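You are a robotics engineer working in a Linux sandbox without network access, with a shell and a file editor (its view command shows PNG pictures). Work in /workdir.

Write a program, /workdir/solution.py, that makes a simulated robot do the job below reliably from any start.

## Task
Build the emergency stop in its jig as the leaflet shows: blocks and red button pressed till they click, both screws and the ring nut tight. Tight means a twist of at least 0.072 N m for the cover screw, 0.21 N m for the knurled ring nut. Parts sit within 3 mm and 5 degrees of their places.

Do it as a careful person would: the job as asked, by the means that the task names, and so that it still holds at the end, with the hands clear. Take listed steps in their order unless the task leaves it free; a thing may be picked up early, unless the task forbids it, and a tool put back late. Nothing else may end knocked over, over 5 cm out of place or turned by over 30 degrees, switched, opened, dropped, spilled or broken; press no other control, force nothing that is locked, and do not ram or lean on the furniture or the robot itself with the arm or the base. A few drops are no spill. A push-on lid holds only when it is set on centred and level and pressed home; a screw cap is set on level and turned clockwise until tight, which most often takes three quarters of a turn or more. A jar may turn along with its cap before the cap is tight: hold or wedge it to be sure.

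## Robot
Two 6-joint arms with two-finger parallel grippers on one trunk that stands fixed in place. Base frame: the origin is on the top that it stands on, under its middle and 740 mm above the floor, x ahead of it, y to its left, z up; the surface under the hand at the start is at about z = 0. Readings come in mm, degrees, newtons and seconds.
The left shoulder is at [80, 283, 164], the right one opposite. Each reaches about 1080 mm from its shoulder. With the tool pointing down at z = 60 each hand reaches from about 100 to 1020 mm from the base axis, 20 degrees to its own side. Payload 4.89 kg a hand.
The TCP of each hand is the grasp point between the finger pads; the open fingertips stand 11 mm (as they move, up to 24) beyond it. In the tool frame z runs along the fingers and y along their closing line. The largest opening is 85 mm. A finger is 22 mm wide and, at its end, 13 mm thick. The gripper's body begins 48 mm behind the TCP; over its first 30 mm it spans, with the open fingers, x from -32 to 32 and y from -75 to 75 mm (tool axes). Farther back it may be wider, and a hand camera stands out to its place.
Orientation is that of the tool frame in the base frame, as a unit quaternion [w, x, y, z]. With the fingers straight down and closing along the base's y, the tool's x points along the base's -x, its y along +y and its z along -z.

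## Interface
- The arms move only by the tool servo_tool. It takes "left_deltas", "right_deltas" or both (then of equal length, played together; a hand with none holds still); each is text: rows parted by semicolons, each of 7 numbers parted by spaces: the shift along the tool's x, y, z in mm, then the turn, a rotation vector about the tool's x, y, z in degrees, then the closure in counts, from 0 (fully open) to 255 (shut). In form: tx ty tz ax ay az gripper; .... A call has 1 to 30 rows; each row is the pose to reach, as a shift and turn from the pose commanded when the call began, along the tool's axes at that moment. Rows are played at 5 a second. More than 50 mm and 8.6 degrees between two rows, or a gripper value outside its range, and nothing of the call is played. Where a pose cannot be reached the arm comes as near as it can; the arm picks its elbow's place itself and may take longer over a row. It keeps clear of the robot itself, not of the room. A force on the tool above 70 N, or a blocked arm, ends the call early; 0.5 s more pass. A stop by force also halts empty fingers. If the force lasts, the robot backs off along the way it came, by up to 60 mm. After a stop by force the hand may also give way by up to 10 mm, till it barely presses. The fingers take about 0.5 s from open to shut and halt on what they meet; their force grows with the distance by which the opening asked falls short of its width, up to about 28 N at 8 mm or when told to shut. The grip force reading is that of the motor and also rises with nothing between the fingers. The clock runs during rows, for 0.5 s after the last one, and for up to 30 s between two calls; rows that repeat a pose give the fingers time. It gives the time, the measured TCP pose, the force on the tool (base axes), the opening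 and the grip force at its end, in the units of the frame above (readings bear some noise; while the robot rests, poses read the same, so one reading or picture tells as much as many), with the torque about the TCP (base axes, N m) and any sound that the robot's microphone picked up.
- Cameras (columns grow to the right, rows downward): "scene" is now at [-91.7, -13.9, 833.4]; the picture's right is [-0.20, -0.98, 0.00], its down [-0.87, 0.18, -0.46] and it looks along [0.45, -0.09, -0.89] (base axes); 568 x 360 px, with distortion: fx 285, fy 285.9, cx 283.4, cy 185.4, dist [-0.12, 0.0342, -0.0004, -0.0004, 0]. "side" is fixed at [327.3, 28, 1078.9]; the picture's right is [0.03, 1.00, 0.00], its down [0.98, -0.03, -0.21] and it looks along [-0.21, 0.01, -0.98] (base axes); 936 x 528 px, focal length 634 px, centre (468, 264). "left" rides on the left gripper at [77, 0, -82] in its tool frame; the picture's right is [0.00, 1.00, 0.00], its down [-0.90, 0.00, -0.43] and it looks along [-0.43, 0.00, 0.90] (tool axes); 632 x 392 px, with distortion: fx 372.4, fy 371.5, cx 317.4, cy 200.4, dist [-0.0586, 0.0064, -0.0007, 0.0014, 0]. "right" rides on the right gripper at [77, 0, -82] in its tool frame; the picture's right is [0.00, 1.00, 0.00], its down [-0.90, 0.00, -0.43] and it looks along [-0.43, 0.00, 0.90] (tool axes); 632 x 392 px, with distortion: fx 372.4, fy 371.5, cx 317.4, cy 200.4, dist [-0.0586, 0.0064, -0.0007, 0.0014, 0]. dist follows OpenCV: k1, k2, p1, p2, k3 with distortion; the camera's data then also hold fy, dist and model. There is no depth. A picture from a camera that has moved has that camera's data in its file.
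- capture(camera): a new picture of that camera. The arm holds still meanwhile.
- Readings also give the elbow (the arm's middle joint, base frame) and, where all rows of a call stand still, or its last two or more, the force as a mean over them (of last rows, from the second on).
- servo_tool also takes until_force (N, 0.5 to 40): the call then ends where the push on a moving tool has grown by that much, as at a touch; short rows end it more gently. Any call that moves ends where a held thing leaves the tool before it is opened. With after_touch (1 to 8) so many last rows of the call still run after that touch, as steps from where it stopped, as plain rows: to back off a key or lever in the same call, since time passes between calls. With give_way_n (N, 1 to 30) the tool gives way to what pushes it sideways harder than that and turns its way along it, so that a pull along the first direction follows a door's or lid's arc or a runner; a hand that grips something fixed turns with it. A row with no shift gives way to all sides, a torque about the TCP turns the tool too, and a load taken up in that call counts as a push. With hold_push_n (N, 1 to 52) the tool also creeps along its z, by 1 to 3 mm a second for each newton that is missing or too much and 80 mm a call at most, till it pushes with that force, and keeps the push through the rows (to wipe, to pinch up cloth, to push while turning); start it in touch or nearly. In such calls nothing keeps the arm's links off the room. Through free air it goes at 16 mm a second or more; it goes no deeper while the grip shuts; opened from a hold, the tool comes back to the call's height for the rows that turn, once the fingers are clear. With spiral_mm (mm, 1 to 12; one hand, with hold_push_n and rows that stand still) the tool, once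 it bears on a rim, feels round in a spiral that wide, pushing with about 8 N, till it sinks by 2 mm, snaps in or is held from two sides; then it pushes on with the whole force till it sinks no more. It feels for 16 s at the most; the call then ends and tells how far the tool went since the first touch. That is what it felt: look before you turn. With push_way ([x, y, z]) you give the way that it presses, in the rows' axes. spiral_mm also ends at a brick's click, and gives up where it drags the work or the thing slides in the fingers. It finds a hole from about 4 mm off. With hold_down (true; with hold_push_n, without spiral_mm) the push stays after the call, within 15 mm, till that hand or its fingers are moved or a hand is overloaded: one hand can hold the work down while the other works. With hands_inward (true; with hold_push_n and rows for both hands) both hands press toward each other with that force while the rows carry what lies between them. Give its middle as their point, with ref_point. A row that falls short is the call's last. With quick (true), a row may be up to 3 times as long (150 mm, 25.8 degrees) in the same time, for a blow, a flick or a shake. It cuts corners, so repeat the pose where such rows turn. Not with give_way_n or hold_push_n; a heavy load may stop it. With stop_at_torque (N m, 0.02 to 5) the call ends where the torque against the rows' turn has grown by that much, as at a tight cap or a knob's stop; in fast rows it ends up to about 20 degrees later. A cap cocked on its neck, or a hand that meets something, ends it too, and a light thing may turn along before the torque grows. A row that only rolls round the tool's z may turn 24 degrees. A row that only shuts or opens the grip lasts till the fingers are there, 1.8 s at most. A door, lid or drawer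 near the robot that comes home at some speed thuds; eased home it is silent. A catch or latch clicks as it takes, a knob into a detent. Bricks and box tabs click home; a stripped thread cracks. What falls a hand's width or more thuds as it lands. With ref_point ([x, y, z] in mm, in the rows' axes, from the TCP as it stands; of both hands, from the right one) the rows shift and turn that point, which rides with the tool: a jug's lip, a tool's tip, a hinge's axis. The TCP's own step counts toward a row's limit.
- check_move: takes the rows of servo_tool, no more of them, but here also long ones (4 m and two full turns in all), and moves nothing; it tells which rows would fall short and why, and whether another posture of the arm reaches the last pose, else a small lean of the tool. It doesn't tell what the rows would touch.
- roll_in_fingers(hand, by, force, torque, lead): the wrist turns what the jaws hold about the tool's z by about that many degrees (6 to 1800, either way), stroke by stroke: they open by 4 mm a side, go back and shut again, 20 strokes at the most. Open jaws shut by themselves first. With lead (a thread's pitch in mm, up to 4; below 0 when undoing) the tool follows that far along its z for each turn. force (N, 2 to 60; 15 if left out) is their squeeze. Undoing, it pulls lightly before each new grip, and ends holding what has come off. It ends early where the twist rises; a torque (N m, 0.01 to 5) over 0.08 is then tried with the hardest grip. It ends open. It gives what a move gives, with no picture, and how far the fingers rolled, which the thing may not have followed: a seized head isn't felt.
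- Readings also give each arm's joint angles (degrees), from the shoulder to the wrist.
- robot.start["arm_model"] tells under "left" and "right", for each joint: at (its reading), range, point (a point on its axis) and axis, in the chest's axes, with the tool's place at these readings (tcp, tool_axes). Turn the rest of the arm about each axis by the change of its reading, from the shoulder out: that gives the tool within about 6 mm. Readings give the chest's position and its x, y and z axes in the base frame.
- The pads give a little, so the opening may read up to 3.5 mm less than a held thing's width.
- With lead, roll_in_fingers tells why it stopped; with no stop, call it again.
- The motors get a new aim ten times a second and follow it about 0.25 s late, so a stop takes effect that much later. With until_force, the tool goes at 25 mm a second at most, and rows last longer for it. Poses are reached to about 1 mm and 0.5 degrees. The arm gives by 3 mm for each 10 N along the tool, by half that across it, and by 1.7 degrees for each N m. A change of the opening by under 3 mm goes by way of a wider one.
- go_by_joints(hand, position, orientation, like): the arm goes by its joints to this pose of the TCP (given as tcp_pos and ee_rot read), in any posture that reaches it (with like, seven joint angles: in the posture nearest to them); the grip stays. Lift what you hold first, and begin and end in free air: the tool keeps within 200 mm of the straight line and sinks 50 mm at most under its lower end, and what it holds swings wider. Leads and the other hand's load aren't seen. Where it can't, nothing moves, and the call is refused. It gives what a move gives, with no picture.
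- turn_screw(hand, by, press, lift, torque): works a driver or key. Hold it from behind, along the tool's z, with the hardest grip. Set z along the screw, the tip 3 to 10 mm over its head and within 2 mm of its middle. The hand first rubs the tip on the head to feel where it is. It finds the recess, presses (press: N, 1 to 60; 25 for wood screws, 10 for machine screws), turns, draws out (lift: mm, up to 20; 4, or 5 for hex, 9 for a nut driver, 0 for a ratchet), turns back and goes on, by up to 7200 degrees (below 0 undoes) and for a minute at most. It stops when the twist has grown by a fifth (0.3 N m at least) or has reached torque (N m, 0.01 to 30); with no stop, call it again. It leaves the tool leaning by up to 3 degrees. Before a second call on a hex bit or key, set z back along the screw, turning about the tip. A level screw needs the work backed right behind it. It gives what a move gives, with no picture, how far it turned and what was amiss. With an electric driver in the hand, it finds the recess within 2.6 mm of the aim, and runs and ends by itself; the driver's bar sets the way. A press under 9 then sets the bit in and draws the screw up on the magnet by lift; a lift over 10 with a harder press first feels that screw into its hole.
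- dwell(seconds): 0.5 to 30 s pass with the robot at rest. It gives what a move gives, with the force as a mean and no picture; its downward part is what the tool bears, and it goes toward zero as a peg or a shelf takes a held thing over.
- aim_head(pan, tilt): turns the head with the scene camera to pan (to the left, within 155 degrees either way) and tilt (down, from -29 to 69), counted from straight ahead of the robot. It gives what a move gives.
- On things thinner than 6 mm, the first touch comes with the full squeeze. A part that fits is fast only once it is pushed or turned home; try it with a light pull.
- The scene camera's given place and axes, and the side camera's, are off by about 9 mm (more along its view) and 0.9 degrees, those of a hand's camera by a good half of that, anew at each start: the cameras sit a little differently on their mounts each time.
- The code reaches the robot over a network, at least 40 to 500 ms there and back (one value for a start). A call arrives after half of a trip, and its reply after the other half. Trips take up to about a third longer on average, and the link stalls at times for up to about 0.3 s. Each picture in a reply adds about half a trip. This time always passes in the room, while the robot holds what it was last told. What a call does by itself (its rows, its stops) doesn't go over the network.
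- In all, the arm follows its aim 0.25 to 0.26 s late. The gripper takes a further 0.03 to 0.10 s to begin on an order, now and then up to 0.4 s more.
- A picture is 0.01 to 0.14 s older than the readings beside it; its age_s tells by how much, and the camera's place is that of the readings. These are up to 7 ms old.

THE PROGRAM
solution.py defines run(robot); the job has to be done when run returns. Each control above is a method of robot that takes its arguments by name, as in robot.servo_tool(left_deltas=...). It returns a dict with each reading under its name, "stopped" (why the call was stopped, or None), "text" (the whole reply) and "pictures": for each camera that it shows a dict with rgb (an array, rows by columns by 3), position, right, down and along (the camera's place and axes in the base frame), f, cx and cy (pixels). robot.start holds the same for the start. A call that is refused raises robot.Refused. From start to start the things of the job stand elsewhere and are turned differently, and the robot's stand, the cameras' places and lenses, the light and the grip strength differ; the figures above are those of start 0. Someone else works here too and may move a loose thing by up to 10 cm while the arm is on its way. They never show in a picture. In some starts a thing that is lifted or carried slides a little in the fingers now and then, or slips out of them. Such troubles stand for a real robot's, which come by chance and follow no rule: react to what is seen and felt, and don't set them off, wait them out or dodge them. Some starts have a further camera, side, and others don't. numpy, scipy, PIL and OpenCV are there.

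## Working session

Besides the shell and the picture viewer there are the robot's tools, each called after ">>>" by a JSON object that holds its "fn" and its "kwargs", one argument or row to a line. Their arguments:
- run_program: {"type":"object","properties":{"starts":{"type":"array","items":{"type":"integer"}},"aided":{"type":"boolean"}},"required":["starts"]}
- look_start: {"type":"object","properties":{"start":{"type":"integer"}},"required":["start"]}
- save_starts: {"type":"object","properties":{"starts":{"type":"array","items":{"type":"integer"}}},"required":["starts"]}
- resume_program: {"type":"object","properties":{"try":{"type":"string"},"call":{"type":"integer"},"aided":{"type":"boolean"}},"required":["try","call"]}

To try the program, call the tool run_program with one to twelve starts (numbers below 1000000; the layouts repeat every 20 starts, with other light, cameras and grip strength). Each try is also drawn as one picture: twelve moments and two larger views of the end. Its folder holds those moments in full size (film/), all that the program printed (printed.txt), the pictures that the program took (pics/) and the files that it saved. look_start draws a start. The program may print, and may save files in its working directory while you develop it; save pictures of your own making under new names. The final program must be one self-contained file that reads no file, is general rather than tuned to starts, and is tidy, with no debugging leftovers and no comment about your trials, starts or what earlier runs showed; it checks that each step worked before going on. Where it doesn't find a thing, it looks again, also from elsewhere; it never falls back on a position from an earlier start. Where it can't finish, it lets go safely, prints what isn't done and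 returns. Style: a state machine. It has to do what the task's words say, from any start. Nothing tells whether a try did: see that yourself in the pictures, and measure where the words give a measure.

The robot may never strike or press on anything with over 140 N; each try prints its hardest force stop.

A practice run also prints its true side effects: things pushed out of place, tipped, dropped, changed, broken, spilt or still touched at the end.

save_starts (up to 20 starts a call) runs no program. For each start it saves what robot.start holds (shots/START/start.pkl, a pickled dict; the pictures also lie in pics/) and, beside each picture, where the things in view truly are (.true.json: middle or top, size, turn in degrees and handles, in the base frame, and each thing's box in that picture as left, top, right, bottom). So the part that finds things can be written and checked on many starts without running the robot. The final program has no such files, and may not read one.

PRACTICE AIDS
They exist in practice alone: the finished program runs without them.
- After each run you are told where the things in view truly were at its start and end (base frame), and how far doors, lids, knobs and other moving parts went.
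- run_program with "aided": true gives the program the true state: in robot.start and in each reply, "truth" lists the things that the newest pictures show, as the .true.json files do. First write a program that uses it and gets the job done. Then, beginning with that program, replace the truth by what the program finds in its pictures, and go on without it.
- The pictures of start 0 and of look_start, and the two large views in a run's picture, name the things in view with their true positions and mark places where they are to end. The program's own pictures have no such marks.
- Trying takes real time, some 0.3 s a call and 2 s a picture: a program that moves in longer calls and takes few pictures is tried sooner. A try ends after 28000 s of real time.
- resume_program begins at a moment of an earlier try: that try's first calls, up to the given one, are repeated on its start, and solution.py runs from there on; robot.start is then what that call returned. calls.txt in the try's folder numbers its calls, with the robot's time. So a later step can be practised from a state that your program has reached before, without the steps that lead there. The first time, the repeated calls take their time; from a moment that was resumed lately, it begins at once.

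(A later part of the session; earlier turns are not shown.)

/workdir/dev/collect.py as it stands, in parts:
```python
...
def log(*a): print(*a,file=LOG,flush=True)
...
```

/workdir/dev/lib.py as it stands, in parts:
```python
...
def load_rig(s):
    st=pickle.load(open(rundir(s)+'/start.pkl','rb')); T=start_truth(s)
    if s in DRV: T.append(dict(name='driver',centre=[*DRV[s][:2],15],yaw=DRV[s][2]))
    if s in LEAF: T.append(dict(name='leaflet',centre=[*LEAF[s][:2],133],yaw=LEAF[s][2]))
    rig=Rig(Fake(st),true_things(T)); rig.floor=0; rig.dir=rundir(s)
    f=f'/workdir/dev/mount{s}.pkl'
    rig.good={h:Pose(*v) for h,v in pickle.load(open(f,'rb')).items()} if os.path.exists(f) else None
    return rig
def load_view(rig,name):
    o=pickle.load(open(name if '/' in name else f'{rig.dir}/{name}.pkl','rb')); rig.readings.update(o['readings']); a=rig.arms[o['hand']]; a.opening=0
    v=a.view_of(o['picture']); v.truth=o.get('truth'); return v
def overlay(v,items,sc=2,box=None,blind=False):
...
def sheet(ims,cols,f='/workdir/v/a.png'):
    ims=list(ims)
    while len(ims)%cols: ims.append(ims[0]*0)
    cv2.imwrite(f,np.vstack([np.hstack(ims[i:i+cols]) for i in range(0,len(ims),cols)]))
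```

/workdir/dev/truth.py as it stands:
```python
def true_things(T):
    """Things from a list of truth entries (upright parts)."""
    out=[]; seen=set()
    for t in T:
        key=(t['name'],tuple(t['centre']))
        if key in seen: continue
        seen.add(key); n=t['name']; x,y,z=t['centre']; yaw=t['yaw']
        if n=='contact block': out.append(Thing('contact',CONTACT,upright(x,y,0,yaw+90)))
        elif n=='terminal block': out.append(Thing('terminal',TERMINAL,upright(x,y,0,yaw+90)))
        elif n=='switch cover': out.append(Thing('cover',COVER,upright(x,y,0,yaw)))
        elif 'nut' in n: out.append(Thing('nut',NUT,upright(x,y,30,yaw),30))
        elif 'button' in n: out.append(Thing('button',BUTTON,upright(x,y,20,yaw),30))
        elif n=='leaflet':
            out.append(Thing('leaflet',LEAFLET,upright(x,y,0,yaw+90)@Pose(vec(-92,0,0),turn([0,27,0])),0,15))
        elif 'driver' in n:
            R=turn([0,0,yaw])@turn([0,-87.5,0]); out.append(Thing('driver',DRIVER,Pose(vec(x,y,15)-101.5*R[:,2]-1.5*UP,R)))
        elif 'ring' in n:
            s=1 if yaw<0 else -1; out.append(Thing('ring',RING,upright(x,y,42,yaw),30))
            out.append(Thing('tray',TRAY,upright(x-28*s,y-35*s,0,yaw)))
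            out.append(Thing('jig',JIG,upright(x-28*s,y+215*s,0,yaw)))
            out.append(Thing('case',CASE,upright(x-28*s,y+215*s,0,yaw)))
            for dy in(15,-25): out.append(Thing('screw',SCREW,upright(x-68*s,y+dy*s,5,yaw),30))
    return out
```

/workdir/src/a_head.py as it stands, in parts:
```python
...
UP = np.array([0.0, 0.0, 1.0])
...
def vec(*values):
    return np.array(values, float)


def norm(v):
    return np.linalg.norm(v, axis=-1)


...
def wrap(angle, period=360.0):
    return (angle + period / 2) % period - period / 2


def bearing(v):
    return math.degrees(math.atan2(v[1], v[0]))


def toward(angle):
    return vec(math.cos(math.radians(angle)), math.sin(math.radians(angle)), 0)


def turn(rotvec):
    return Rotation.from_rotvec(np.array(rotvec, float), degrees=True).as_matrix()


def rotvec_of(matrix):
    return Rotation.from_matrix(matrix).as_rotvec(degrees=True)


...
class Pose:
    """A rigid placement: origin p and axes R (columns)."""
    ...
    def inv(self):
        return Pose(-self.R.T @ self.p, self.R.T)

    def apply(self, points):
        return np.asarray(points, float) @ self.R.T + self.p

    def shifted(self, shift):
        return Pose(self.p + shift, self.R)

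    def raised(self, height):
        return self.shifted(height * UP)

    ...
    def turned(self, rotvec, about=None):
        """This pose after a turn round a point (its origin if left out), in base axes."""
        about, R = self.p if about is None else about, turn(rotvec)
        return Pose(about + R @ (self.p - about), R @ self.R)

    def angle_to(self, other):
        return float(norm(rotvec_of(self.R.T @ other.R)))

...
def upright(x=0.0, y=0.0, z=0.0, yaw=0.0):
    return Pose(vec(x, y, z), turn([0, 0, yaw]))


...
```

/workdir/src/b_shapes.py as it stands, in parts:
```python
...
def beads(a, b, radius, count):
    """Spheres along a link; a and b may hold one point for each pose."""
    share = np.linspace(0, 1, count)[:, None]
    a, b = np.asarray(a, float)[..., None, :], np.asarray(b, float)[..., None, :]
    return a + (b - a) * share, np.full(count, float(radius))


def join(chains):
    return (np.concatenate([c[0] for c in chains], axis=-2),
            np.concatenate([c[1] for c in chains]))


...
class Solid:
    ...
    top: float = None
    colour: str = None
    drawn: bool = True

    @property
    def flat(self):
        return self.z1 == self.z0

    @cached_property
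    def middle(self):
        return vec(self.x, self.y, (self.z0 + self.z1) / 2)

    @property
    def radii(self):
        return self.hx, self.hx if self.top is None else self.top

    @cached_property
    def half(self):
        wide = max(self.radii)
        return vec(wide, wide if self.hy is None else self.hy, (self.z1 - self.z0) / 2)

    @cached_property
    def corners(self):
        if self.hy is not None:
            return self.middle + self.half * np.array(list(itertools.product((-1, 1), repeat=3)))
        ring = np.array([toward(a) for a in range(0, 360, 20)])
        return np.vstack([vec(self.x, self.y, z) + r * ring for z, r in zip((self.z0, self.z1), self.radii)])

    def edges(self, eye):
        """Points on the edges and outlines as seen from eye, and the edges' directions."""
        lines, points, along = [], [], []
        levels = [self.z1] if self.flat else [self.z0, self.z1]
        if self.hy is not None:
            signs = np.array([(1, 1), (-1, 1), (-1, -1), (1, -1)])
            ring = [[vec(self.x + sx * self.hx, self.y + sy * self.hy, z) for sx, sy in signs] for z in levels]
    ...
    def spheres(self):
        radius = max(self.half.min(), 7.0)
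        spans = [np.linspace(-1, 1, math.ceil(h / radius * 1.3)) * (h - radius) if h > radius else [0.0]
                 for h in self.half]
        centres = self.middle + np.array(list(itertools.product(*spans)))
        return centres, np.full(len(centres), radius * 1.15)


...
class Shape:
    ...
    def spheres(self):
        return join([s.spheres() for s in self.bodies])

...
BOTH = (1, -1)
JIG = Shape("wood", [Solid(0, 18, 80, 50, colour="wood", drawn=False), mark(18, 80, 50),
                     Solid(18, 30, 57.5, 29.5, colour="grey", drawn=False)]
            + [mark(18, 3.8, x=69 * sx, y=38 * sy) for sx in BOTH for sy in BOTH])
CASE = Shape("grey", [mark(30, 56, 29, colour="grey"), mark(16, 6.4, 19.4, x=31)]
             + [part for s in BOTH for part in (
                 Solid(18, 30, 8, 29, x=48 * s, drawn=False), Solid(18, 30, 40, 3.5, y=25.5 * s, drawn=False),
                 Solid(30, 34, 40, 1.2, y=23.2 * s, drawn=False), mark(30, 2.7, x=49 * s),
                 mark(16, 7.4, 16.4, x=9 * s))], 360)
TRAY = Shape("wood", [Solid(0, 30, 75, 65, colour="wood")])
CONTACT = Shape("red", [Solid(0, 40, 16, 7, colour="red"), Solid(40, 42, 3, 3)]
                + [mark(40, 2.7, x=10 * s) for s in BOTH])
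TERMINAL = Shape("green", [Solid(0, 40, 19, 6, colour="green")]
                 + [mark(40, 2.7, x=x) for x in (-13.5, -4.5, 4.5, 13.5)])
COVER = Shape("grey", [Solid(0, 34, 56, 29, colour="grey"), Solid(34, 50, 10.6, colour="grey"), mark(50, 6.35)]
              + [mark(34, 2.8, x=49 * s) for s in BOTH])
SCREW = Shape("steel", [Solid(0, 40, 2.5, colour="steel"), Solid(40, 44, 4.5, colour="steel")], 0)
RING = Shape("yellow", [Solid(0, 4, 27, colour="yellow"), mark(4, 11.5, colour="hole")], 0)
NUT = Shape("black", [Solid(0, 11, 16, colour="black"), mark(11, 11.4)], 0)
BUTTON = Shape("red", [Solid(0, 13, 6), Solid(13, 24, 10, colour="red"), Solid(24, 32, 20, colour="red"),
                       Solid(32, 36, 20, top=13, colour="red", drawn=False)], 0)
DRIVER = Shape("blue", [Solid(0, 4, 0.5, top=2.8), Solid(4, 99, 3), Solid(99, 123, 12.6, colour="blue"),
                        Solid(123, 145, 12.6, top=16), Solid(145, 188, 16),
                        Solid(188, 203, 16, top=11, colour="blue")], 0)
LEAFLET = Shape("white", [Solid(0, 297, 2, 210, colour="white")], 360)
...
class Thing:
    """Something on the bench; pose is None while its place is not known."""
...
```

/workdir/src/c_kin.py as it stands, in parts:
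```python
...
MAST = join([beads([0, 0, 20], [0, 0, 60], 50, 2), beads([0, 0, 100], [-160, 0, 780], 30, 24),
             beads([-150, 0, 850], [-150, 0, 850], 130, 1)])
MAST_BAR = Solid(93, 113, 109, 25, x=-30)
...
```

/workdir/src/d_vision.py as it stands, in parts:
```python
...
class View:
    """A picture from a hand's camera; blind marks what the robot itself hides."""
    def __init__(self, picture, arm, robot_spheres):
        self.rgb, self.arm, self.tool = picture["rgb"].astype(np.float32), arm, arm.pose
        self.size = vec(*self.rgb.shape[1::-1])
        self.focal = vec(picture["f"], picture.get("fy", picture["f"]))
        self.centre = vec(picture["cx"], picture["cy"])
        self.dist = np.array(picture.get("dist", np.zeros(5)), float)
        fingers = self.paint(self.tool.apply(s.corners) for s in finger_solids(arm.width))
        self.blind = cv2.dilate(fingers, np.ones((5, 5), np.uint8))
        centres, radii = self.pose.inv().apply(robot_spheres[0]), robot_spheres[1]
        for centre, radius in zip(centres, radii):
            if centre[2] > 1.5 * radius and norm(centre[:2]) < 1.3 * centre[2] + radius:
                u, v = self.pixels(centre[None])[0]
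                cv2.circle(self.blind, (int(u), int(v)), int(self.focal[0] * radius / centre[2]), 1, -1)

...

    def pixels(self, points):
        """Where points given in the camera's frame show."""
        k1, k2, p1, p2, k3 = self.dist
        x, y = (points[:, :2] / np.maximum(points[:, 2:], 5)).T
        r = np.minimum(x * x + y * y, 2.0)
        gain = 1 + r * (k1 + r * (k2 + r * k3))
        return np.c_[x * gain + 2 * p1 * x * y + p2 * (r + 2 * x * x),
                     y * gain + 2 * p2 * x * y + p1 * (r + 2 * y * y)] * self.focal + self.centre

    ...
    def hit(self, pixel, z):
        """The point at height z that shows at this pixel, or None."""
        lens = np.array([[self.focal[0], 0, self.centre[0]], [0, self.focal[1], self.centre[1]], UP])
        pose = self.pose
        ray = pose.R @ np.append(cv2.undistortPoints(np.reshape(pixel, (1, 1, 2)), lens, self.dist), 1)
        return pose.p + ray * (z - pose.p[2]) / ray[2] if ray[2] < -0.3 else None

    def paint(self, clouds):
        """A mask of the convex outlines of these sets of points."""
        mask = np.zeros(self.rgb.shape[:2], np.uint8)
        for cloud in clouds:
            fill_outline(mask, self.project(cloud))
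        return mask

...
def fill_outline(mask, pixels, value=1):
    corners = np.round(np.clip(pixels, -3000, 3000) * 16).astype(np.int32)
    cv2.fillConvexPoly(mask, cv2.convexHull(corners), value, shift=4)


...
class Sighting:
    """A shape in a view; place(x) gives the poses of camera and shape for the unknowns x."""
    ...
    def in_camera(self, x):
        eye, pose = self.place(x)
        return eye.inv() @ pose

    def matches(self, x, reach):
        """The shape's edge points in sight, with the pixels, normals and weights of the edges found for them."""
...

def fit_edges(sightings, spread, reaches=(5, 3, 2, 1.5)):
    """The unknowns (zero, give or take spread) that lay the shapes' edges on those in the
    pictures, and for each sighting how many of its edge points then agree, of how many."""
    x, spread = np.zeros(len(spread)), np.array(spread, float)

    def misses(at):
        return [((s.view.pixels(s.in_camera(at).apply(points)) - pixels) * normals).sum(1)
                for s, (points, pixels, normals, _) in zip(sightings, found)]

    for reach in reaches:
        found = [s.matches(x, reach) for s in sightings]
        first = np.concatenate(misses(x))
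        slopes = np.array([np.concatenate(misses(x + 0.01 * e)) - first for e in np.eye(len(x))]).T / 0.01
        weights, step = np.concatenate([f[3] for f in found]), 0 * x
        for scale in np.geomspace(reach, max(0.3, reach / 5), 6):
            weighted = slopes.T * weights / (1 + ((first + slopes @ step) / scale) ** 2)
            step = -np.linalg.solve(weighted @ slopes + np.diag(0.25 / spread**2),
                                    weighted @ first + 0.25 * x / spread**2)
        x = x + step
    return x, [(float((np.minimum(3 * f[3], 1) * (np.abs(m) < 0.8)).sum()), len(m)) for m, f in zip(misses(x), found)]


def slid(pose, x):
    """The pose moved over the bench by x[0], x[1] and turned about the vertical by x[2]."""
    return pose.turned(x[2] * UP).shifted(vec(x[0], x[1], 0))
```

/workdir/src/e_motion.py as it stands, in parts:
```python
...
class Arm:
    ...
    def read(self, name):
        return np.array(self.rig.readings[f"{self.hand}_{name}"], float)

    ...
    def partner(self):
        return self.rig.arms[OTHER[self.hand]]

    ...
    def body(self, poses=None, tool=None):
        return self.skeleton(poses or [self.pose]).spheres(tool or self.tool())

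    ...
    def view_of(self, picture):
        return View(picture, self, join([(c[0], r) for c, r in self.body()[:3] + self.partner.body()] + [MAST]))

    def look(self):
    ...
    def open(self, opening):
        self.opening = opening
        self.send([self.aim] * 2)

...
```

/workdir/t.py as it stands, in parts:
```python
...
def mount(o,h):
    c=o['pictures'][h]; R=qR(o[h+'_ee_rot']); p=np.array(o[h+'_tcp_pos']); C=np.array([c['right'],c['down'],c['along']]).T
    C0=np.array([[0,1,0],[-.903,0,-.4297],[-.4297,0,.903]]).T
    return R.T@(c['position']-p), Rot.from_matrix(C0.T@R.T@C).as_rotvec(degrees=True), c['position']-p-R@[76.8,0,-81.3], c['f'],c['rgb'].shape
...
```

View /workdir/v/a.png

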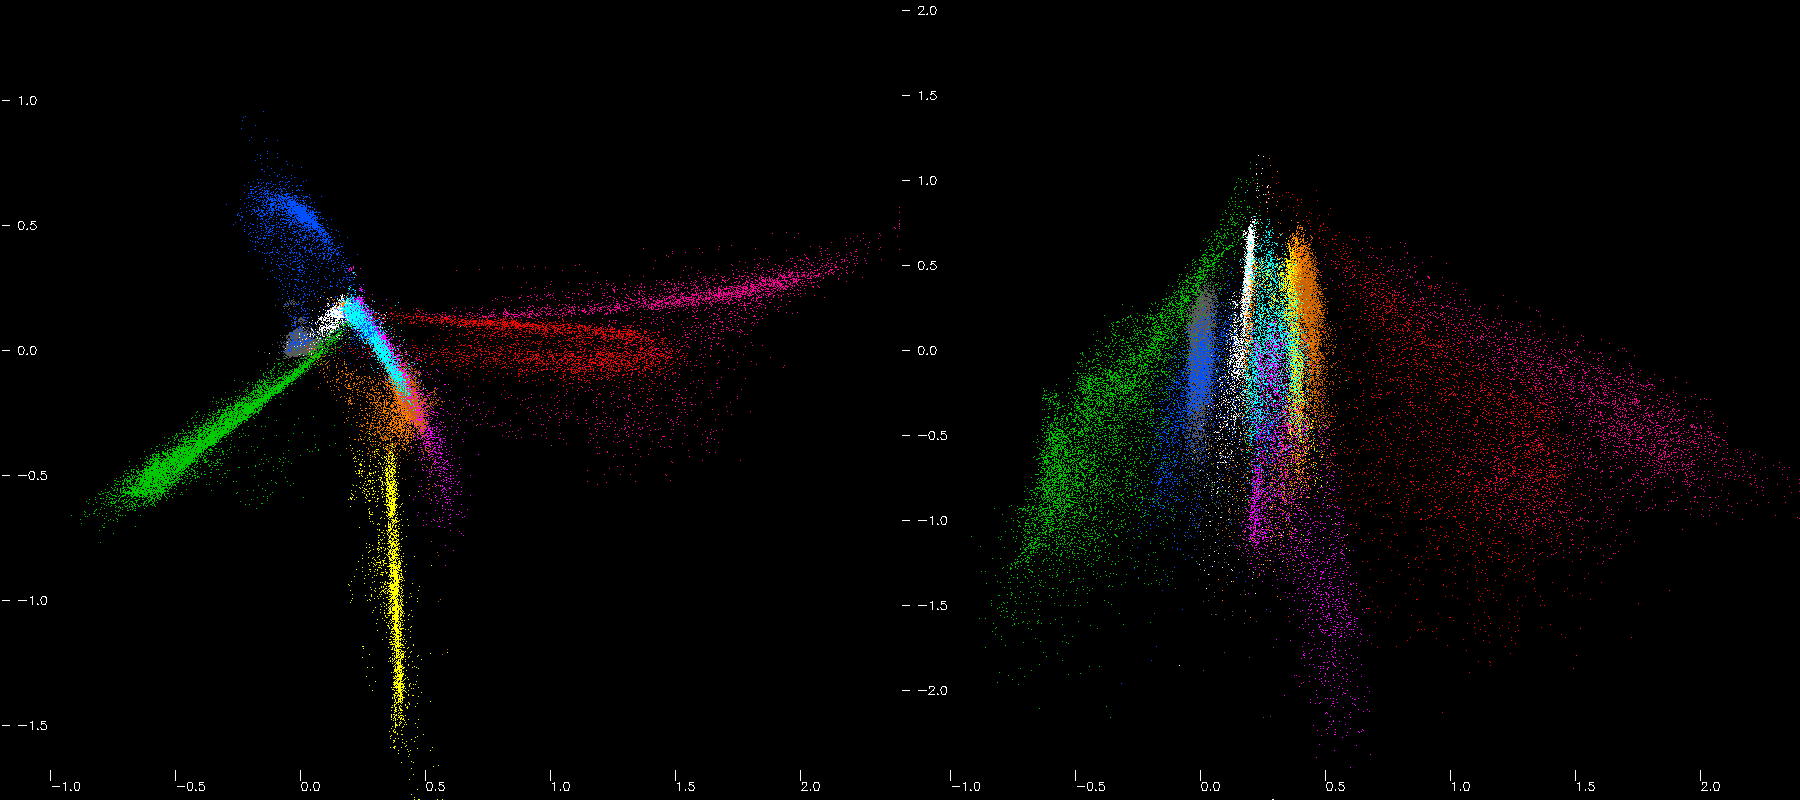

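```bash
cd /workdir; python3 - <<'E'
s=open('/workdir/src/d_vision.py').read()
s=s.replace('''    def pixels(self, points):
''','''    @cached_property
    def colours(self):
        """Masks of the colours, judged against the green of the bench."""
        rgb = cv2.GaussianBlur(self.rgb, (0, 0), 0.8) + 4
        greenish = 3 * rgb[..., 1] > 1.1 * rgb.sum(2)
        bench = np.median(rgb[greenish], axis=0) if greenish.mean() > 0.01 else vec(80, 100, 86)
        r, g, b = np.log(rgb / bench).transpose(2, 0, 1)
        light, r, b = (r + g + b) / 3, r - g, b - g
        red = (r > 0.42) & (r + 0.6 * b > 0.5)
        neutral = (np.hypot(r - 0.2, b - 0.14) < 0.13) & (r + b > 0.17) & (self.blind == 0)
        return {"bench": np.hypot(r, b) < 0.1, "red": red, "green": (r + b < -0.16) & (r < 0),
                "yellow": (b < -0.42) & (np.abs(r - 0.33) < 0.18) & (light > -0.5),
                "wood": (r > 0.22) & (r - b > 0.36) & ~red, "blue": (b - 0.5 * r > 0.28) & (self.blind == 0),
                "grey": neutral, "white": neutral & (light > -0.3) & (r - b > 0.08),
                "steel": (r - b < 0.36) & (r + b > 0.17) & (b < 0.25) & ~red & (self.blind == 0),
                "black": (neutral & (light < 0.2)) | ((light < -1) & (r > 0.1) & ~red & (self.blind == 0))}

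    def pixels(self, points):
''')
old=s[s.index("def fit_edges"):s.index("def slid")]
new='''def misses(sightings, found, x):
    """How far each edge point lies from the edge found for it, in pixels."""
    return [((s.view.pixels(s.in_camera(x).apply(points)) - pixels) * normals).sum(1)
            for s, (points, pixels, normals, _) in zip(sightings, found)]


def adjust(sightings, found, x, spread, reach):
    """One robust Gauss-Newton step for unknowns that are zero, give or take spread."""
    first, *nudged = [np.concatenate(misses(sightings, found, x + e)) for e in (0, *0.01 * np.eye(len(x)))]
    slopes, prior = (np.array(nudged) - first).T / 0.01, 0.25 / np.square(spread)
    weights, step = np.concatenate([f[3] for f in found]), 0 * x
    for scale in np.geomspace(reach, max(0.3, reach / 5), 6):
        weighted = slopes.T * weights / (1 + ((first + slopes @ step) / scale) ** 2)
        step = -np.linalg.solve(weighted @ slopes + np.diag(prior), weighted @ first + prior * x)
    return x + step


def fit_edges(sightings, spread, reaches=(5, 3, 2, 1.5), x=None):
    """The unknowns that lay the shapes' edges on those in the pictures, and for each
    sighting the share of its edge points that then agree."""
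    x = np.zeros(len(spread)) if x is None else x
    for reach in reaches:
        found = [s.matches(x, reach) for s in sightings]
        x = adjust(sightings, found, x, spread, reach)
    return x, [float((np.minimum(3 * f[3], 1) * (np.abs(m) < 0.8)).sum() / (len(m) + 2))
               for m, f in zip(misses(sightings, found, x), found)]


'''
s=s.replace(old,new)
s+='''

def nudged(pose, x):
    """The pose shifted by x[:3] and turned by x[3:6] in its own axes."""
    return pose @ Pose(x[:3], turn(x[3:6]))


def refine(view, shape, pose, covers=(), reaches=(5, 3, 2, 1.5)):
    """The pose on the bench that fits the picture's edges best, and how well they agree."""
    eye = view.pose
    x, (agreement,) = fit_edges([Sighting(view, shape, lambda x: (eye, slid(pose, x)), covers)], (4, 4, 8), reaches)
    return slid(pose, x), agreement


def calibrate(arm, views, rough, jig, case):
    """Fits the camera's place on the hand to views of the jig (rough: its pose as each view has it).
    Gives that place, the poses of jig and case, and how well each view agrees."""
    found = []
    for view, pose in zip(views, rough):
        alone = Sighting(view, JIG, lambda x, view=view, pose=pose: (view.pose, nudged(pose, x)))
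        found.append(alone.matches(fit_edges([alone], (6, 6, 10, 1, 1, 2), (12, 8, 5, 3, 2))[0], 1.5))

    def sightings(shape, place):
        return [Sighting(v, shape, lambda x, v=v: (v.tool @ nudged(arm.mount, x), place(x))) for v in views]

    def jig_at(x):
        return slid(jig, x[6:9])

    def case_at(x):
        return slid(case, x[6:9] + x[9:12])

    x, spread = np.zeros(12), (5, 5, 8, 1, 1, 1, 10, 10, 3, 0.7, 0.7, 0.7)
    for reach in (30, 10, 3):
        x = adjust(sightings(JIG, jig_at), found, x, spread, reach)
    x, agreements = fit_edges(sightings(JIG, jig_at) + sightings(CASE, case_at), spread, (3, 2, 1.5, 1.5), x)
    return nudged(arm.mount, x), jig_at(x), case_at(x), np.reshape(agreements, (2, -1))


# ----------------------------------------------------------------- finding

STANDING, ON_SIDE, ON_END = (0, 0, 0), (90, 0, 0), (0, 90, 0)
RESTS = {JIG: [STANDING], TRAY: [STANDING], LEAFLET: [(0, 27, 0)], DRIVER: [(0, 87.5, 0)],
         CONTACT: [STANDING, ON_SIDE, ON_END], TERMINAL: [STANDING, ON_SIDE, ON_END],
         COVER: [STANDING, ON_SIDE], RING: [STANDING], NUT: [STANDING, ON_END],
         SCREW: [(0, 87, 0)], BUTTON: [(0, 60, 0)]}
IN_TRAY = {SCREW: -25.0, RING: 12.0, BUTTON: -10.0}     # a part's foot above the tray's top, in its holder


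@dataclass
class Find:
    pose: Pose
    ground: float
    view: View
    overlap: float
    agreement: float = 0.0

    @property
    def score(self):
        return self.overlap + 0.4 * self.agreement - 0.05 * (self.pose.tilt > 5)


class Finder:
    """Looks in one view for a shape, by laying its outline on the patches of its colour."""

    def __init__(self, view, shape, others):
        self.view, self.shape, self.others = view, shape, others
        self.solids = [s for s in shape.bodies if s.colour == shape.colour]
        self.to_camera = view.pose.inv()
        taken = view.paint(t.pose.apply(s.corners) for t in others if t.shape is not TRAY for s in t.shape.bodies
                           if (t.shape is LEAFLET or s.colour == shape.colour or shape.colour in NEUTRALS)
                           and self.to_camera.apply(t.pose.apply(s.corners))[:, 2].min() > 10)
        taken = cv2.dilate(taken, np.ones((7, 7), np.uint8))
        own = (view.colours[shape.colour] & (taken == 0)).astype(np.uint8)
        own = cv2.morphologyEx(own, cv2.MORPH_CLOSE, np.ones((3, 3), np.uint8))
        self.patches = cv2.findContours(own, cv2.RETR_EXTERNAL, cv2.CHAIN_APPROX_SIMPLE)[0]
        self.own = cv2.drawContours(own, self.patches, -1, 1, -1)
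        ground = view.colours["bench"] | view.colours["wood"]
        against = np.where((view.blind | taken) > 0, 0.25, np.where(ground, 1.0, 0.45))
        self.against = (against * (1 - self.own)).astype(np.float32)

    def outlines(self, pose, ground):
        return [self.view.pixels(self.to_camera.apply(np.maximum(pose.apply(s.corners), (-1e4, -1e4, ground))))
                for s in self.solids]

    def overlap(self, pose, ground):
        """Shared over joined area of the outline and the pixels of its colour in and near it."""
        outlines = self.outlines(pose, ground)
        low, high = np.vstack(outlines).min(0), np.vstack(outlines).max(0)
        band = int(np.clip(0.25 * min(np.ptp(o, axis=0).max() for o in outlines), 3, 25))
        (u0, v0), (u1, v1) = np.clip([low - band, high + band + 1], 0, self.view.size).astype(int)
        if u1 - u0 < 4 or v1 - v0 < 4:
            return 0.0
        inside = np.zeros((v1 - v0, u1 - u0), np.uint8)
        for outline in outlines:
            fill_outline(inside, outline - (u0, v0))
        own, seen = self.own[v0:v1, u0:u1], cv2.countNonZero(inside)
        near = cv2.dilate(inside, np.ones((2 * band + 1, 2 * band + 1), np.uint8))
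        whole = seen if (low > 0).all() and (high < self.view.size).all() else max(seen, area_of(outlines))
        against = cv2.mean(self.against[v0:v1, u0:u1], inside)[0] * seen + 0.25 * (whole - seen)
        return cv2.countNonZero(own & inside) / (cv2.countNonZero(own & near) + against + 1)

    def climb(self, pose, ground, turns):
        """The best pose near this one, by steps that get smaller."""
        best, centre = self.overlap(pose, ground), self.shape.middle
        step = np.clip(0.06 * np.ptp(self.shape.corners, axis=0).max(), 3, 40)
        for size in step * 0.5 ** np.arange(4):
            for _ in range(12):
                tries = [pose.shifted(size * toward(a)) for a in (0, 90, 180, 270)]
                tries += [pose.turned(s * size / step * 8 * UP, pose.apply(centre)) for s in BOTH if turns]
                scores = [self.overlap(q, ground) for q in tries]
                if max(scores) <= best:
                    break
                best, pose = max(scores), tries[int(np.argmax(scores))]
        return Find(pose, ground, self.view, best)

    def rests(self, pixel):
        """The ways that the shape may rest where this pixel shows: (pose, height of the ground)."""
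        shape, ground, rests = self.shape, 0.0, []
        for base in self.others:
            if base.shape in (TRAY, JIG) and shape not in (TRAY, JIG, LEAFLET):
                top = base.shape.solids[0]
                spot = self.view.hit(pixel, top.z1 + 10)
                if spot is not None and (np.abs(base.pose.inv().apply(spot)[:2]) < top.half[:2] + 3).all():
                    ground = top.z1
                    if base.shape is TRAY and shape in IN_TRAY:
                        rests.append((upright(z=ground + IN_TRAY[shape], yaw=base.pose.yaw), ground))
        for tilt in RESTS[shape]:
            pose = Pose(0 * UP, turn(tilt))
            rests.append((pose.raised(ground - pose.apply(shape.corners)[:, 2].min()), ground))
        return rests

    def finds_at(self, pixel, area):
        finds = []
        for rest, ground in self.rests(pixel):
            period = 360 if rest.tilt > 5 else self.shape.period
            starts = []
            for solid in self.solids if self.shape is DRIVER else [max(self.solids, key=lambda s: s.half.prod())]:
                spot = self.view.hit(pixel, max(rest.apply(solid.middle)[2], ground + 2))
                if spot is None or norm(spot[:2]) > 700:
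                    continue
                pose = rest.shifted((spot - rest.apply(solid.middle)) * (1 - UP))
                if 0.12 < area / max(area_of(self.outlines(pose, ground)), 1) < 5:
                    starts += [pose.turned(yaw * UP, spot) for yaw in np.arange(0, max(period, 1), 20)]
            starts.sort(key=lambda q: -self.overlap(q, ground))
            chosen = starts[:1] + [q for q in starts[1:] if q.angle_to(starts[0]) > 50][:1]
            finds += [self.climb(q, ground, period > 0) for q in chosen]
        return finds

    def finds(self, near=None, within=150.0):
        """The likely poses of the shape in the view (near a point, if one is given), best first."""
        finds = []
        for patch in sorted(self.patches, key=cv2.contourArea, reverse=True)[:12]:
            moments = cv2.moments(patch)
            if moments["m00"] < 8:
                continue
            pixel = vec(moments["m10"], moments["m01"]) / moments["m00"]
            spot = self.view.hit(pixel, 25)
            if spot is not None and (near is None or norm((spot - near)[:2]) < within):
                finds += self.finds_at(pixel, moments["m00"])
        finds = sorted((f for f in finds if f.overlap > 0.35), key=lambda f: -f.overlap)[:6]
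        for find in finds if self.shape is not LEAFLET else ():
            covers = [t for t in self.others if norm(t.middle - find.pose.p) < 220]
            pose, find.agreement = refine(self.view, self.shape, find.pose, covers, (3, 2, 1.5))
            if self.overlap(pose, find.ground) > find.overlap - 0.08:
                find.pose = pose
        return sorted(finds, key=lambda f: -f.score)


def area_of(outlines):
    return sum(cv2.contourArea(cv2.convexHull(o.astype(np.float32))) for o in outlines)
'''
s=s.replace('''IN_TRAY = {''','''NEUTRALS = ("grey", "steel", "black", "white")
IN_TRAY = {''')
s=s.replace("first, *nudged =","first, *moved =").replace("np.array(nudged)","np.array(moved)")
open('/workdir/src/d_vision.py','w').write(s)
E
sed -i 's/R=turn(\[0,0,yaw\])@turn(\[0,-87.5,0\])/R=turn([0,0,yaw+180])@turn([0,87.5,0])/' dev/truth.py
cat > dev/t_cal.py <<'E'
exec(open('/workdir/dev/lib.py').read())
ims=[]
for s in map(int,sys.argv[1:]):
    rig=load_rig(s); by={t.name:t for t in rig.things}; out={}; t0=time.time()
    SV=[load_view(rig,n) for n in('sl180','sr180','sl0','sr0')]
    F=sorted([f for v in SV for f in Finder(v,JIG,[]).finds()],key=lambda f:-f.score); j=F[0]
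    wrong=[f for f in F if norm(f.pose.p-by['jig'].pose.p)>30][:1]
    Lf=sorted([f for v in SV for f in Finder(v,LEAFLET,[]).finds()],key=lambda f:-f.score)
    print(s,'jig',j.pose.p-by['jig'].pose.p,round(j.pose.yaw,1),round(j.overlap,2),round(j.agreement,2),[(round(f.overlap,2),round(f.agreement,2)) for f in wrong],'leaf',[(np.round(f.pose.p-by['leaflet'].pose.p)[:2] if 'leaflet' in by else f.pose.p[:2],round(f.pose.yaw-(by['leaflet'].pose.yaw if 'leaflet' in by else 0)),round(f.overlap,2)) for f in Lf[:2]],round(time.time()-t0,1))
    if Lf: ims.append(overlay(Lf[0].view,[(LEAFLET,Lf[0].pose)],1,None,True))
    for h,a in rig.arms.items():
        V=[load_view(rig,f'j{h[0]}{k}') for k in range(5)]; t0=time.time()
        R=[Finder(v,JIG,[]).finds(j.pose.p,60)[0].pose for v in V]; R=[r.turned(UP*180*(r.angle_to(j.pose)>90)) for r in R]
        res=[calibrate(a,V,R,j.pose,j.pose.turned(UP*y)) for y in(0,180)]; res.sort(key=lambda r:-r[3][1].mean()); m,J,C,q=res[0]
        d=a.mount.inv()@m
        print('   ',h[0],d.p,rotvec_of(d.R),J.p[:2]-by['jig'].pose.p[:2],round(C.yaw-by['case'].pose.yaw,2),np.round(q.min(1),2),np.round([r[3][1].mean() for r in res],2),round(time.time()-t0,1)); out[h]=(m.p,m.R)
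    pickle.dump(out,open(f'/workdir/dev/mount{s}.pkl','wb'))
sheet(ims[:6],3)
E
export OMP_NUM_THREADS=1;  python3 dev/t_cal.py 12 14 17 2 11 1
```

```text
12 jig [-5.2 -5.1  0. ] 90.3 0.99 0.94 [(0.92, 0.68)] leaf [(array([7., 7.]), -1, 0.87), (array([-7., -5.]), 1, 0.83)] 2.7
    l [-1.16  3.12  0.26] [ 0.95 -0.34  0.23] [-0.05 -0.08] -0.02 [0.84 0.88] [0.94 0.82] 1.7
    r [2.33 6.41 0.95] [-0.23 -0.02  0.3 ] [ 0.03 -0.05] -0.04 [0.84 0.87] [0.93 0.83] 1.7
14 jig [4.97 2.93 0.  ] 89.9 0.98 0.94 [(0.91, 0.47)] leaf [(array([  3., -17.]), 2, 0.83), (array([34., 40.]), -20, 0.79)] 1.9
    l [0.97 0.36 4.37] [-0.29  0.26 -0.17] [-0.01 -0.08] 0.02 [0.91 0.89] [0.94 0.82] 2.0
    r [6.56 0.71 1.74] [0.28 0.64 0.15] [-0.08 -0.06] 0.08 [0.87 0.92] [0.95 0.83] 2.2
17 jig [-5.62 18.61  0.  ] 90.4 0.99 0.94 [(0.86, 0.41)] leaf [(array([-76., 138.]), 57, 0.75), (array([-11., -23.]), 347, 0.7)] 2.4
    l [-4.64  1.47 -1.65] [ 0.25 -0.13 -0.31] [-0.03  0.  ] -0.05 [0.87 0.93] [0.96 0.83] 2.4
    r [ 7.88 -1.5  -3.33] [0.26 0.85 0.77] [-0.01  0.08] -0.18 [0.85 0.94] [0.97 0.84] 2.4
2 jig [ 7.28 -3.28  0.  ] 90.3 0.98 0.75 [(0.79, 0.35)] leaf [(array([-101.,  194.]), -275, 0.73), (array([ -87., -194.]), -76, 0.72)] 2.8
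    l [ -1.79   0.66 -11.87] [ 0.35 -0.35  0.41] [-0.01  0.05] -0.07 [0.85 0.96] [0.97 0.84] 2.1
    r [ 3.68 -4.28 -9.9 ] [ 0.14 -0.33  0.25] [-0.08 -0.  ] -0.08 [0.83 0.92] [0.96 0.83] 3.5
11 jig [-2.45 -9.67  0.  ] 89.5 0.99 0.98 [(0.79, 0.4)] leaf [(array([-165.28, -227.71]), 120, 0.76), (array([-112.69,  -27.99]), -136, 0.75)] 2.5
    l [ 3.57 -2.79  8.7 ] [0.49 0.17 0.39] [ 0.03 -0.09] -0.12 [0.86 0.86] [0.94 0.82] 3.1
    r [ 5.43 -1.21  4.96] [-0.21  0.6  -0.07] [-0.13  0.04] -0.13 [0.83 0.9 ] [0.95 0.82] 2.1
1 jig [ 5.68 -6.13  0.  ] 90.1 0.99 0.96 [(0.87, 0.53)] leaf [(array([-5.,  5.]), 0, 0.83), (array([-5.,  5.]), 0, 0.83)] 2.0
    l [-5.12  2.58  7.73] [-0.13  0.07 -0.01] [-0.07  0.01] 0.03 [0.8  0.92] [0.95 0.83] 1.7
    r [1.78 0.28 7.65] [-0.3  -0.84 -0.05] [-0.1  -0.11] 0.21 [0.78 0.9 ] [0.94 0.83] 1.7
```

View /workdir/v/a.png

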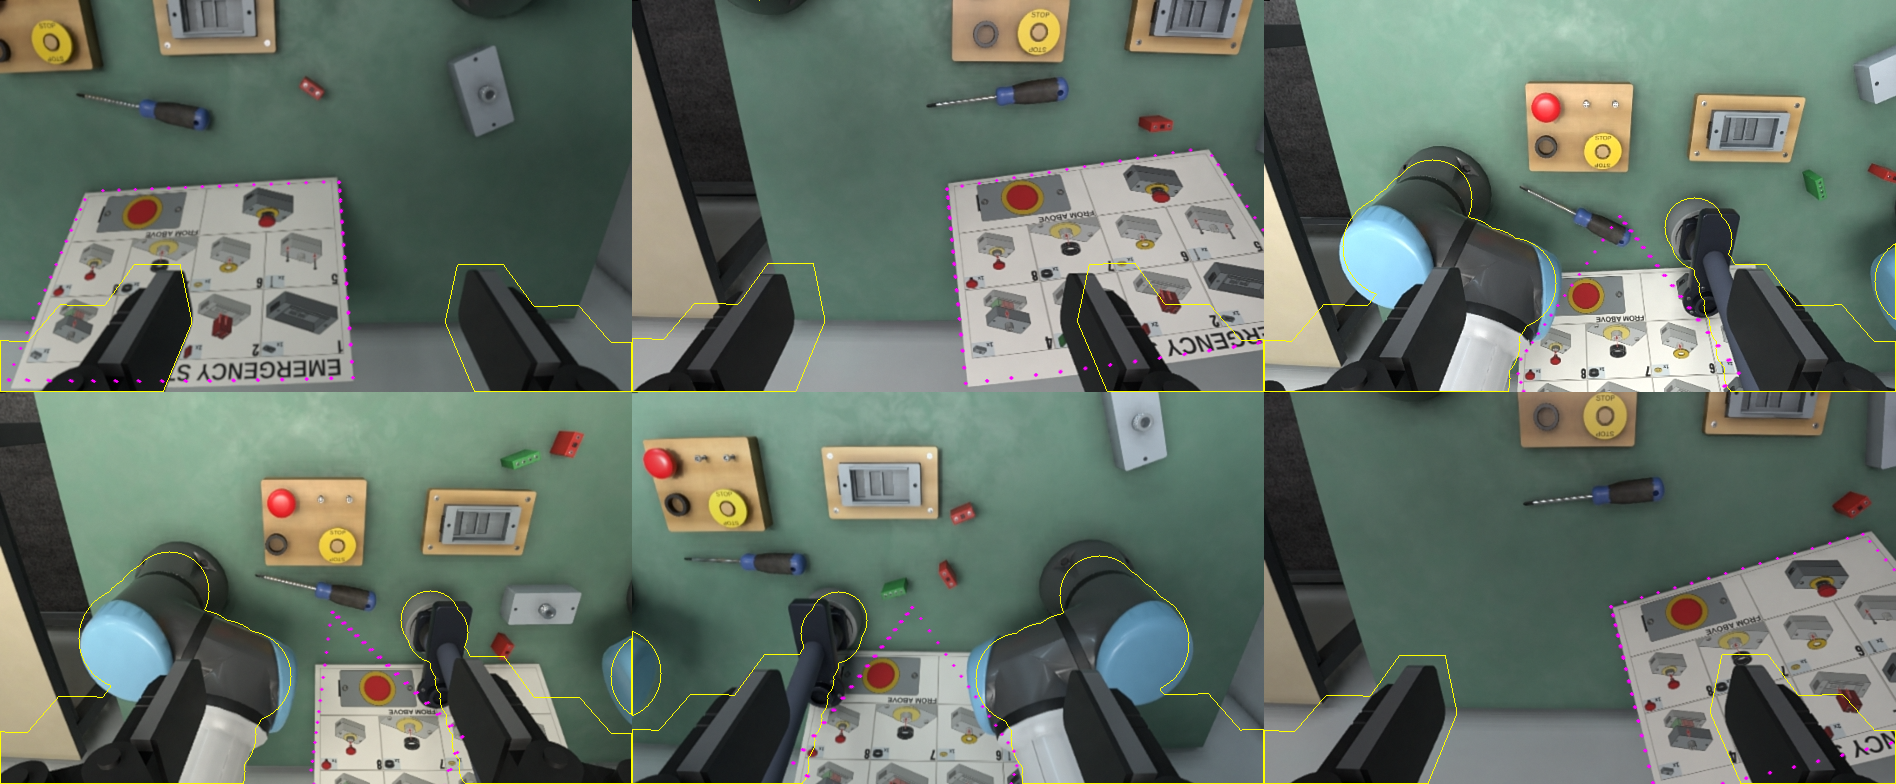

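```bash
cd /workdir; python3 - <<'E'
s=open('/workdir/src/d_vision.py').read()
s=s.replace("0.25, np.where(ground","self.unseen, np.where(ground").replace("+ 0.25 * (whole - seen)","+ self.unseen * (whole - seen)")
s=s.replace('''        self.to_camera = view.pose.inv()
''','''        self.to_camera = view.pose.inv()
        self.unseen = 0.03 if shape is LEAFLET else 0.25    # how much a hidden part of the outline counts against it
''')
s=s.replace("for o in outlines), 3, 25))","for o in outlines), 3, 60))")
s=s.replace('''            starts.sort(key''','''            if self.shape is LEAFLET:   # it faces the robot's work
                starts = [q for q in starts if abs(wrap(q.yaw - bearing(q.p - self.others[0].pose.p))) < 60]
            starts.sort(key''')
s=s.replace("if 0.12 < area /","if self.unseen / 2 < area /")
s=s.replace("for find in finds if self.shape is not LEAFLET else ():","for find in finds:")
s=s.replace("int(self.focal[0] * radius / centre[2])","int(self.focal[0] * (radius + 14) / centre[2])")
s=s.replace("LEAFLET: [(0, 27, 0)]","LEAFLET: [(0, 25, 0)]")
open('/workdir/src/d_vision.py','w').write(s)
s=open('/workdir/src/e_motion.py').read()
s=s.replace('''        return View(picture, self, join([(c[0], r) for c, r in self.body()[:3] + self.partner.body()] + [MAST]))
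''','''        links = [(c[0], r) for c, r in self.body()[:3] + self.partner.body()]
        feet = beads(self.base * (1 - UP), self.partner.base * (1 - UP), 64, 2)
        return View(picture, self, join(links + [feet, MAST, MAST_BAR.spheres()]))
''')
open('/workdir/src/e_motion.py','w').write(s)
E
export OMP_NUM_THREADS=1 OPENBLAS_NUM_THREADS=1; sed -i "s/Finder(v,LEAFLET,\[\])/Finder(v,LEAFLET,[by['jig']])/" dev/t_cal.py; python3 dev/t_cal.py 17 2 11 8 16 14 | grep jig
cat > dev/t_find.py <<'E'
exec(open('/workdir/dev/lib.py').read())
bad=[]
for s in map(int,sys.argv[1:]):
    rig=load_rig(s); truth=rig.things; by={t.name:t for t in truth}; t0=time.time()
    for h,a in rig.arms.items(): a.mount=rig.good[h]
    SV=[load_view(rig,n) for n in('sl180','sr180','sl0','sr0')]
    known=[by['jig'],by['case']]; out=[]
    for name,shape in [('leaflet',LEAFLET),('tray',TRAY),('ring',RING),('button',BUTTON),('cover',COVER),('driver',DRIVER),('contact',CONTACT),('contact',CONTACT),('terminal',TERMINAL),('nut',NUT),('screw',SCREW),('screw',SCREW)]:
        F=sorted([f for v in SV for f in Finder(v,shape,known).finds()],key=lambda f:-f.score)
        if not F: out.append(f'{name} NONE'); continue
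        f=F[0]; t=Thing(name,shape,f.pose,f.ground); known.append(t)
        C=[o for o in truth if o.name==name]
        if not C: out.append(f'{name} {f.pose.p} {f.pose.yaw:.0f}'); continue
        e=min(norm(o.middle-t.middle) for o in C); o=min(C,key=lambda o:norm(o.middle-t.middle))
        dy=wrap(o.pose.yaw-f.pose.yaw,shape.period if shape.period else 360) if shape.period or name=='driver' else 0
        other=[g for g in F if min(norm(o.middle-g.pose.apply(shape.middle)) for o in C)>30][:1]
        out.append(f'{name[:4]} {e:.1f}/{dy:.0f} {f.overlap:.2f}/{f.agreement:.1f}'+(f' [{other[0].overlap:.2f}/{other[0].agreement:.1f}]' if other and other[0].overlap>.45 else '')+(' TILT' if abs(f.pose.tilt-o.pose.tilt)>5 else ''))
        if e>(25 if name=='leaflet' else 5) or abs(dy)>10: bad.append(overlay(f.view,[(shape,f.pose)],3,380,True))
    print(s,'; '.join(out),round(time.time()-t0,1))
if bad: sheet(bad[:15],5)
E
python3 dev/t_find.py 0 1 2 8
```

```text
17 jig [-5.62 18.61  0.  ] 90.4 0.99 0.94 [(0.86, 0.41)] leaf [(array([-9., 80.]), -1, 0.89), (array([-6., 28.]), -1, 0.89)] 3.7
2 jig [ 7.28 -3.28  0.  ] 90.3 0.98 0.75 [(0.79, 0.35)] leaf [(array([-9.,  1.]), -358, 0.92), (array([-1., -5.]), -360, 0.84)] 3.6
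11 jig [-2.45 -9.67  0.  ] 89.5 0.99 0.98 [(0.79, 0.4)] leaf [(array([ -76.05, -208.74]), 179, 0.92), (array([ -86.39, -162.44]), -180, 0.68)] 1.7
8 jig [ 4.5  -1.38  0.  ] 89.7 0.99 0.93 [(0.86, 0.44)] leaf [(array([ 3., 31.]), -360, 0.87), (array([ 3., 31.]), -360, 0.87)] 2.2
16 jig [-4.85 -6.01  0.  ] 90.2 0.99 0.98 [(0.77, 0.44)] leaf [(array([13., 14.]), 0, 0.92), (array([13., 14.]), 0, 0.92)] 5.7
14 jig [4.97 2.93 0.  ] 89.9 0.98 0.94 [(0.91, 0.47)] leaf [(array([  1., -13.]), 0, 0.83), (array([28., 36.]), -19, 0.77)] 3.1
0 leaf 3.1/2 0.94/0.8 [0.71/0.6]; tray 1.9/-0 0.95/0.8; ring 1.6/0 0.98/1.0; butt 1.9/0 0.91/0.8 [0.82/0.5]; cove 0.7/0 0.95/1.0 [0.83/0.3]; driv 4.5/-0 0.86/0.5 [0.74/0.4]; cont 2.6/2 0.93/1.0; cont 1.7/-0 0.92/0.9; term 2.7/-1 0.97/0.7; nut 1.5/0 0.86/0.8; scre 493.1/0 0.69/0.7 [0.69/0.7] TILT; scre 538.7/0 0.63/0.6 [0.63/0.6] TILT 13.1
1 leaf 6.3/-1 0.91/0.9 [0.66/0.6]; tray 0.2/-0 0.95/0.7; ring 0.6/0 0.98/1.0; butt 0.1/0 0.90/0.9 [0.88/0.4]; cove 1.5/-0 0.98/0.9 [0.86/0.5]; driv 4.5/-0 0.86/0.6 [0.74/0.3]; cont 1.0/2 0.96/0.9; cont 0.9/1 0.95/0.9; term 0.9/-1 0.94/0.7; nut 0.9/0 0.84/0.8; scre 1.2/0 0.53/0.8; scre 1.5/0 0.53/0.7 14.5
2 leaf 7.0/0 0.93/0.9 [0.86/0.8]; tray 0.5/0 0.96/0.9; ring 0.4/0 0.97/1.0; butt 0.7/0 0.93/0.9 [0.89/0.5]; cove 1.7/0 0.98/0.8 [0.71/0.4]; driv 2.0/1 0.87/0.4 [0.71/0.4]; cont 1.5/-2 0.94/0.9; cont 1.4/-1 0.93/0.9; term 0.8/0 0.97/0.9; nut 0.4/0 0.87/0.8 [0.56/0.4]; scre 0.6/0 0.90/0.8; scre 1.2/0 0.88/0.6 13.3
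8 leaf 29.2/0 0.87/0.8 [0.87/0.7]; tray 0.5/-0 0.95/0.9; ring 0.7/0 0.95/1.0; butt 0.7/0 0.95/0.9 [0.83/0.4]; cove 0.2/-0 0.98/0.8 [0.83/0.3]; driv 4.1/1 0.86/0.5 [0.73/0.4]; cont 0.5/-0 0.95/0.9; cont 0.7/4 0.96/0.9; term 1.7/-0 0.97/0.8; nut 1.0/0 0.89/0.9 [0.47/0.4]; scre 1.5/0 0.90/0.5; scre 1.2/0 0.88/0.5 9.3
```

```bash
cd /workdir; export OMP_NUM_THREADS=1 OPENBLAS_NUM_THREADS=1; (python3 dev/t_cal.py 0 1 3 4 5 6 7 9 > v/p1.txt &  python3 dev/t_cal.py 10 12 13 15 18 19 > v/p2.txt; wait); cat v/p1.txt v/p2.txt | awk '/jig/{next}{print}' | sed 's/.*\] \([-0-9.]* \[.*\)/\1/' | tr '\n' ';'
cat > dev/t_hover.py <<'E'
exec(open('/workdir/dev/lib.py').read())
ims=[]; E={}
for s in map(int,sys.argv[1:]):
    rig=load_rig(s); truth=rig.things
    for h,a in rig.arms.items(): a.mount=rig.good[h]
    for f in sorted(glob.glob(rig.dir+'/h*.pkl')):
        n=os.path.basename(f)[1:-4].rstrip('0123456789'); v=load_view(rig,f); t0=time.time()
        c=v.hit(v.centre,30); t=min([t for t in truth if t.name==n],key=lambda t:norm(t.middle-c))
        F=Finder(v,t.shape,[o for o in truth if o is not t]).finds(t.middle,130)
        if not F: print(s,n,'NONE'); ims.insert(0,overlay(v,[(t.shape,t.pose)],2,380,True)); continue
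        g=F[0]; pose,ag=refine(v,t.shape,g.pose,[o for o in truth if o is not t],(2,1.5))
        e=pose.apply(t.shape.middle)-t.middle; dy=wrap(pose.yaw-t.pose.yaw,t.shape.period or 360) if t.shape.period or n=='driver' else 0
        E.setdefault(n,[]).append((e[0],e[1],dy,g.overlap,ag,time.time()-t0))
        if norm(e[:2])>(6 if n=='driver' else 1.3) or abs(dy)>2 or abs(pose.tilt-t.pose.tilt)>5: print(s,n,e,round(dy,1),round(g.overlap,2),round(ag,2),round(pose.tilt)); ims.insert(0,overlay(v,[(t.shape,pose)],2,380,True))
        else: ims.append(overlay(v,[(t.shape,pose)],1.2 if n=='driver' else 1.5 if n=='cover' else 3,380))
for n,e in E.items(): e=np.array(e); print(n.ljust(9),'median abs',np.median(abs(e),0),'max',abs(e).max(0)[:3],'min',e.min(0)[3:5])
sheet(ims[:15],5)
E
python3 dev/t_hover.py $(seq 0 19)
```

```text
0.1 [0.85 0.84] [0.93 0.82] 2.5;0.06 [0.65 0.92] [0.95 0.84] 2.2;0.04 [0.83 0.92] [0.95 0.83] 3.2;0.2 [0.81 0.9 ] [0.95 0.83] 2.4;-0.01 [0.9  0.88] [0.94 0.83] 2.5;-0.02 [0.76 0.83] [0.92 0.8 ] 2.3;0.11 [0.84 0.88] [0.94 0.82] 3.6;0.27 [0.81 0.9 ] [0.93 0.84] 3.0;-0.0 [0.78 0.93] [0.96 0.85] 3.3;0.1 [0.77 0.93] [0.94 0.83] 4.0;0.15 [0.87 0.91] [0.95 0.83] 2.8;-0.01 [0.77 0.89] [0.92 0.82] 3.8;-0.15 [0.82 0.85] [0.94 0.82] 3.2;0.01 [0.77 0.87] [0.93 0.82] 3.1;-0.15 [0.89 0.94] [0.96 0.85] 2.3;0.0 [0.86 0.9 ] [0.94 0.84] 2.3;-0.01 [0.77 0.91] [0.96 0.84] 3.1;-0.16 [0.78 0.93] [0.96 0.84] 2.9;-0.02 [0.81 0.88] [0.94 0.82] 2.4;-0.03 [0.81 0.87] [0.94 0.82] 2.8;-0.07 [0.59 0.72] [0.89 0.78] 2.6;-0.02 [0.8  0.85] [0.93 0.81] 2.4;-0.02 [0.78 0.89] [0.95 0.83] 3.2;0.29 [0.84 0.87] [0.94 0.82] 3.4;0.1 [0.82 0.88] [0.94 0.82] 2.6;0.09 [0.85 0.85] [0.95 0.83] 3.6;0.04 [0.82 0.9 ] [0.95 0.83] 2.5;0.03 [0.76 0.92] [0.94 0.82] 3.9;Traceback (most recent call last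):
  File "/workdir/dev/t_hover.py", line 15, in <module>
    else: ims.append(overlay(v,[(t.shape,pose)],1.2 if n=='driver' else 1.5 if n=='cover' else 3,380))
                     ~~~~~~~^^^^^^^^^^^^^^^^^^^^^^^^^^^^^^^^^^^^^^^^^^^^^^^^^^^^^^^^^^^^^^^^^^^^^^^^^
  File "<string>", line 47, in overlay
TypeError: slice indices must be integers or None or have an __index__ method
```

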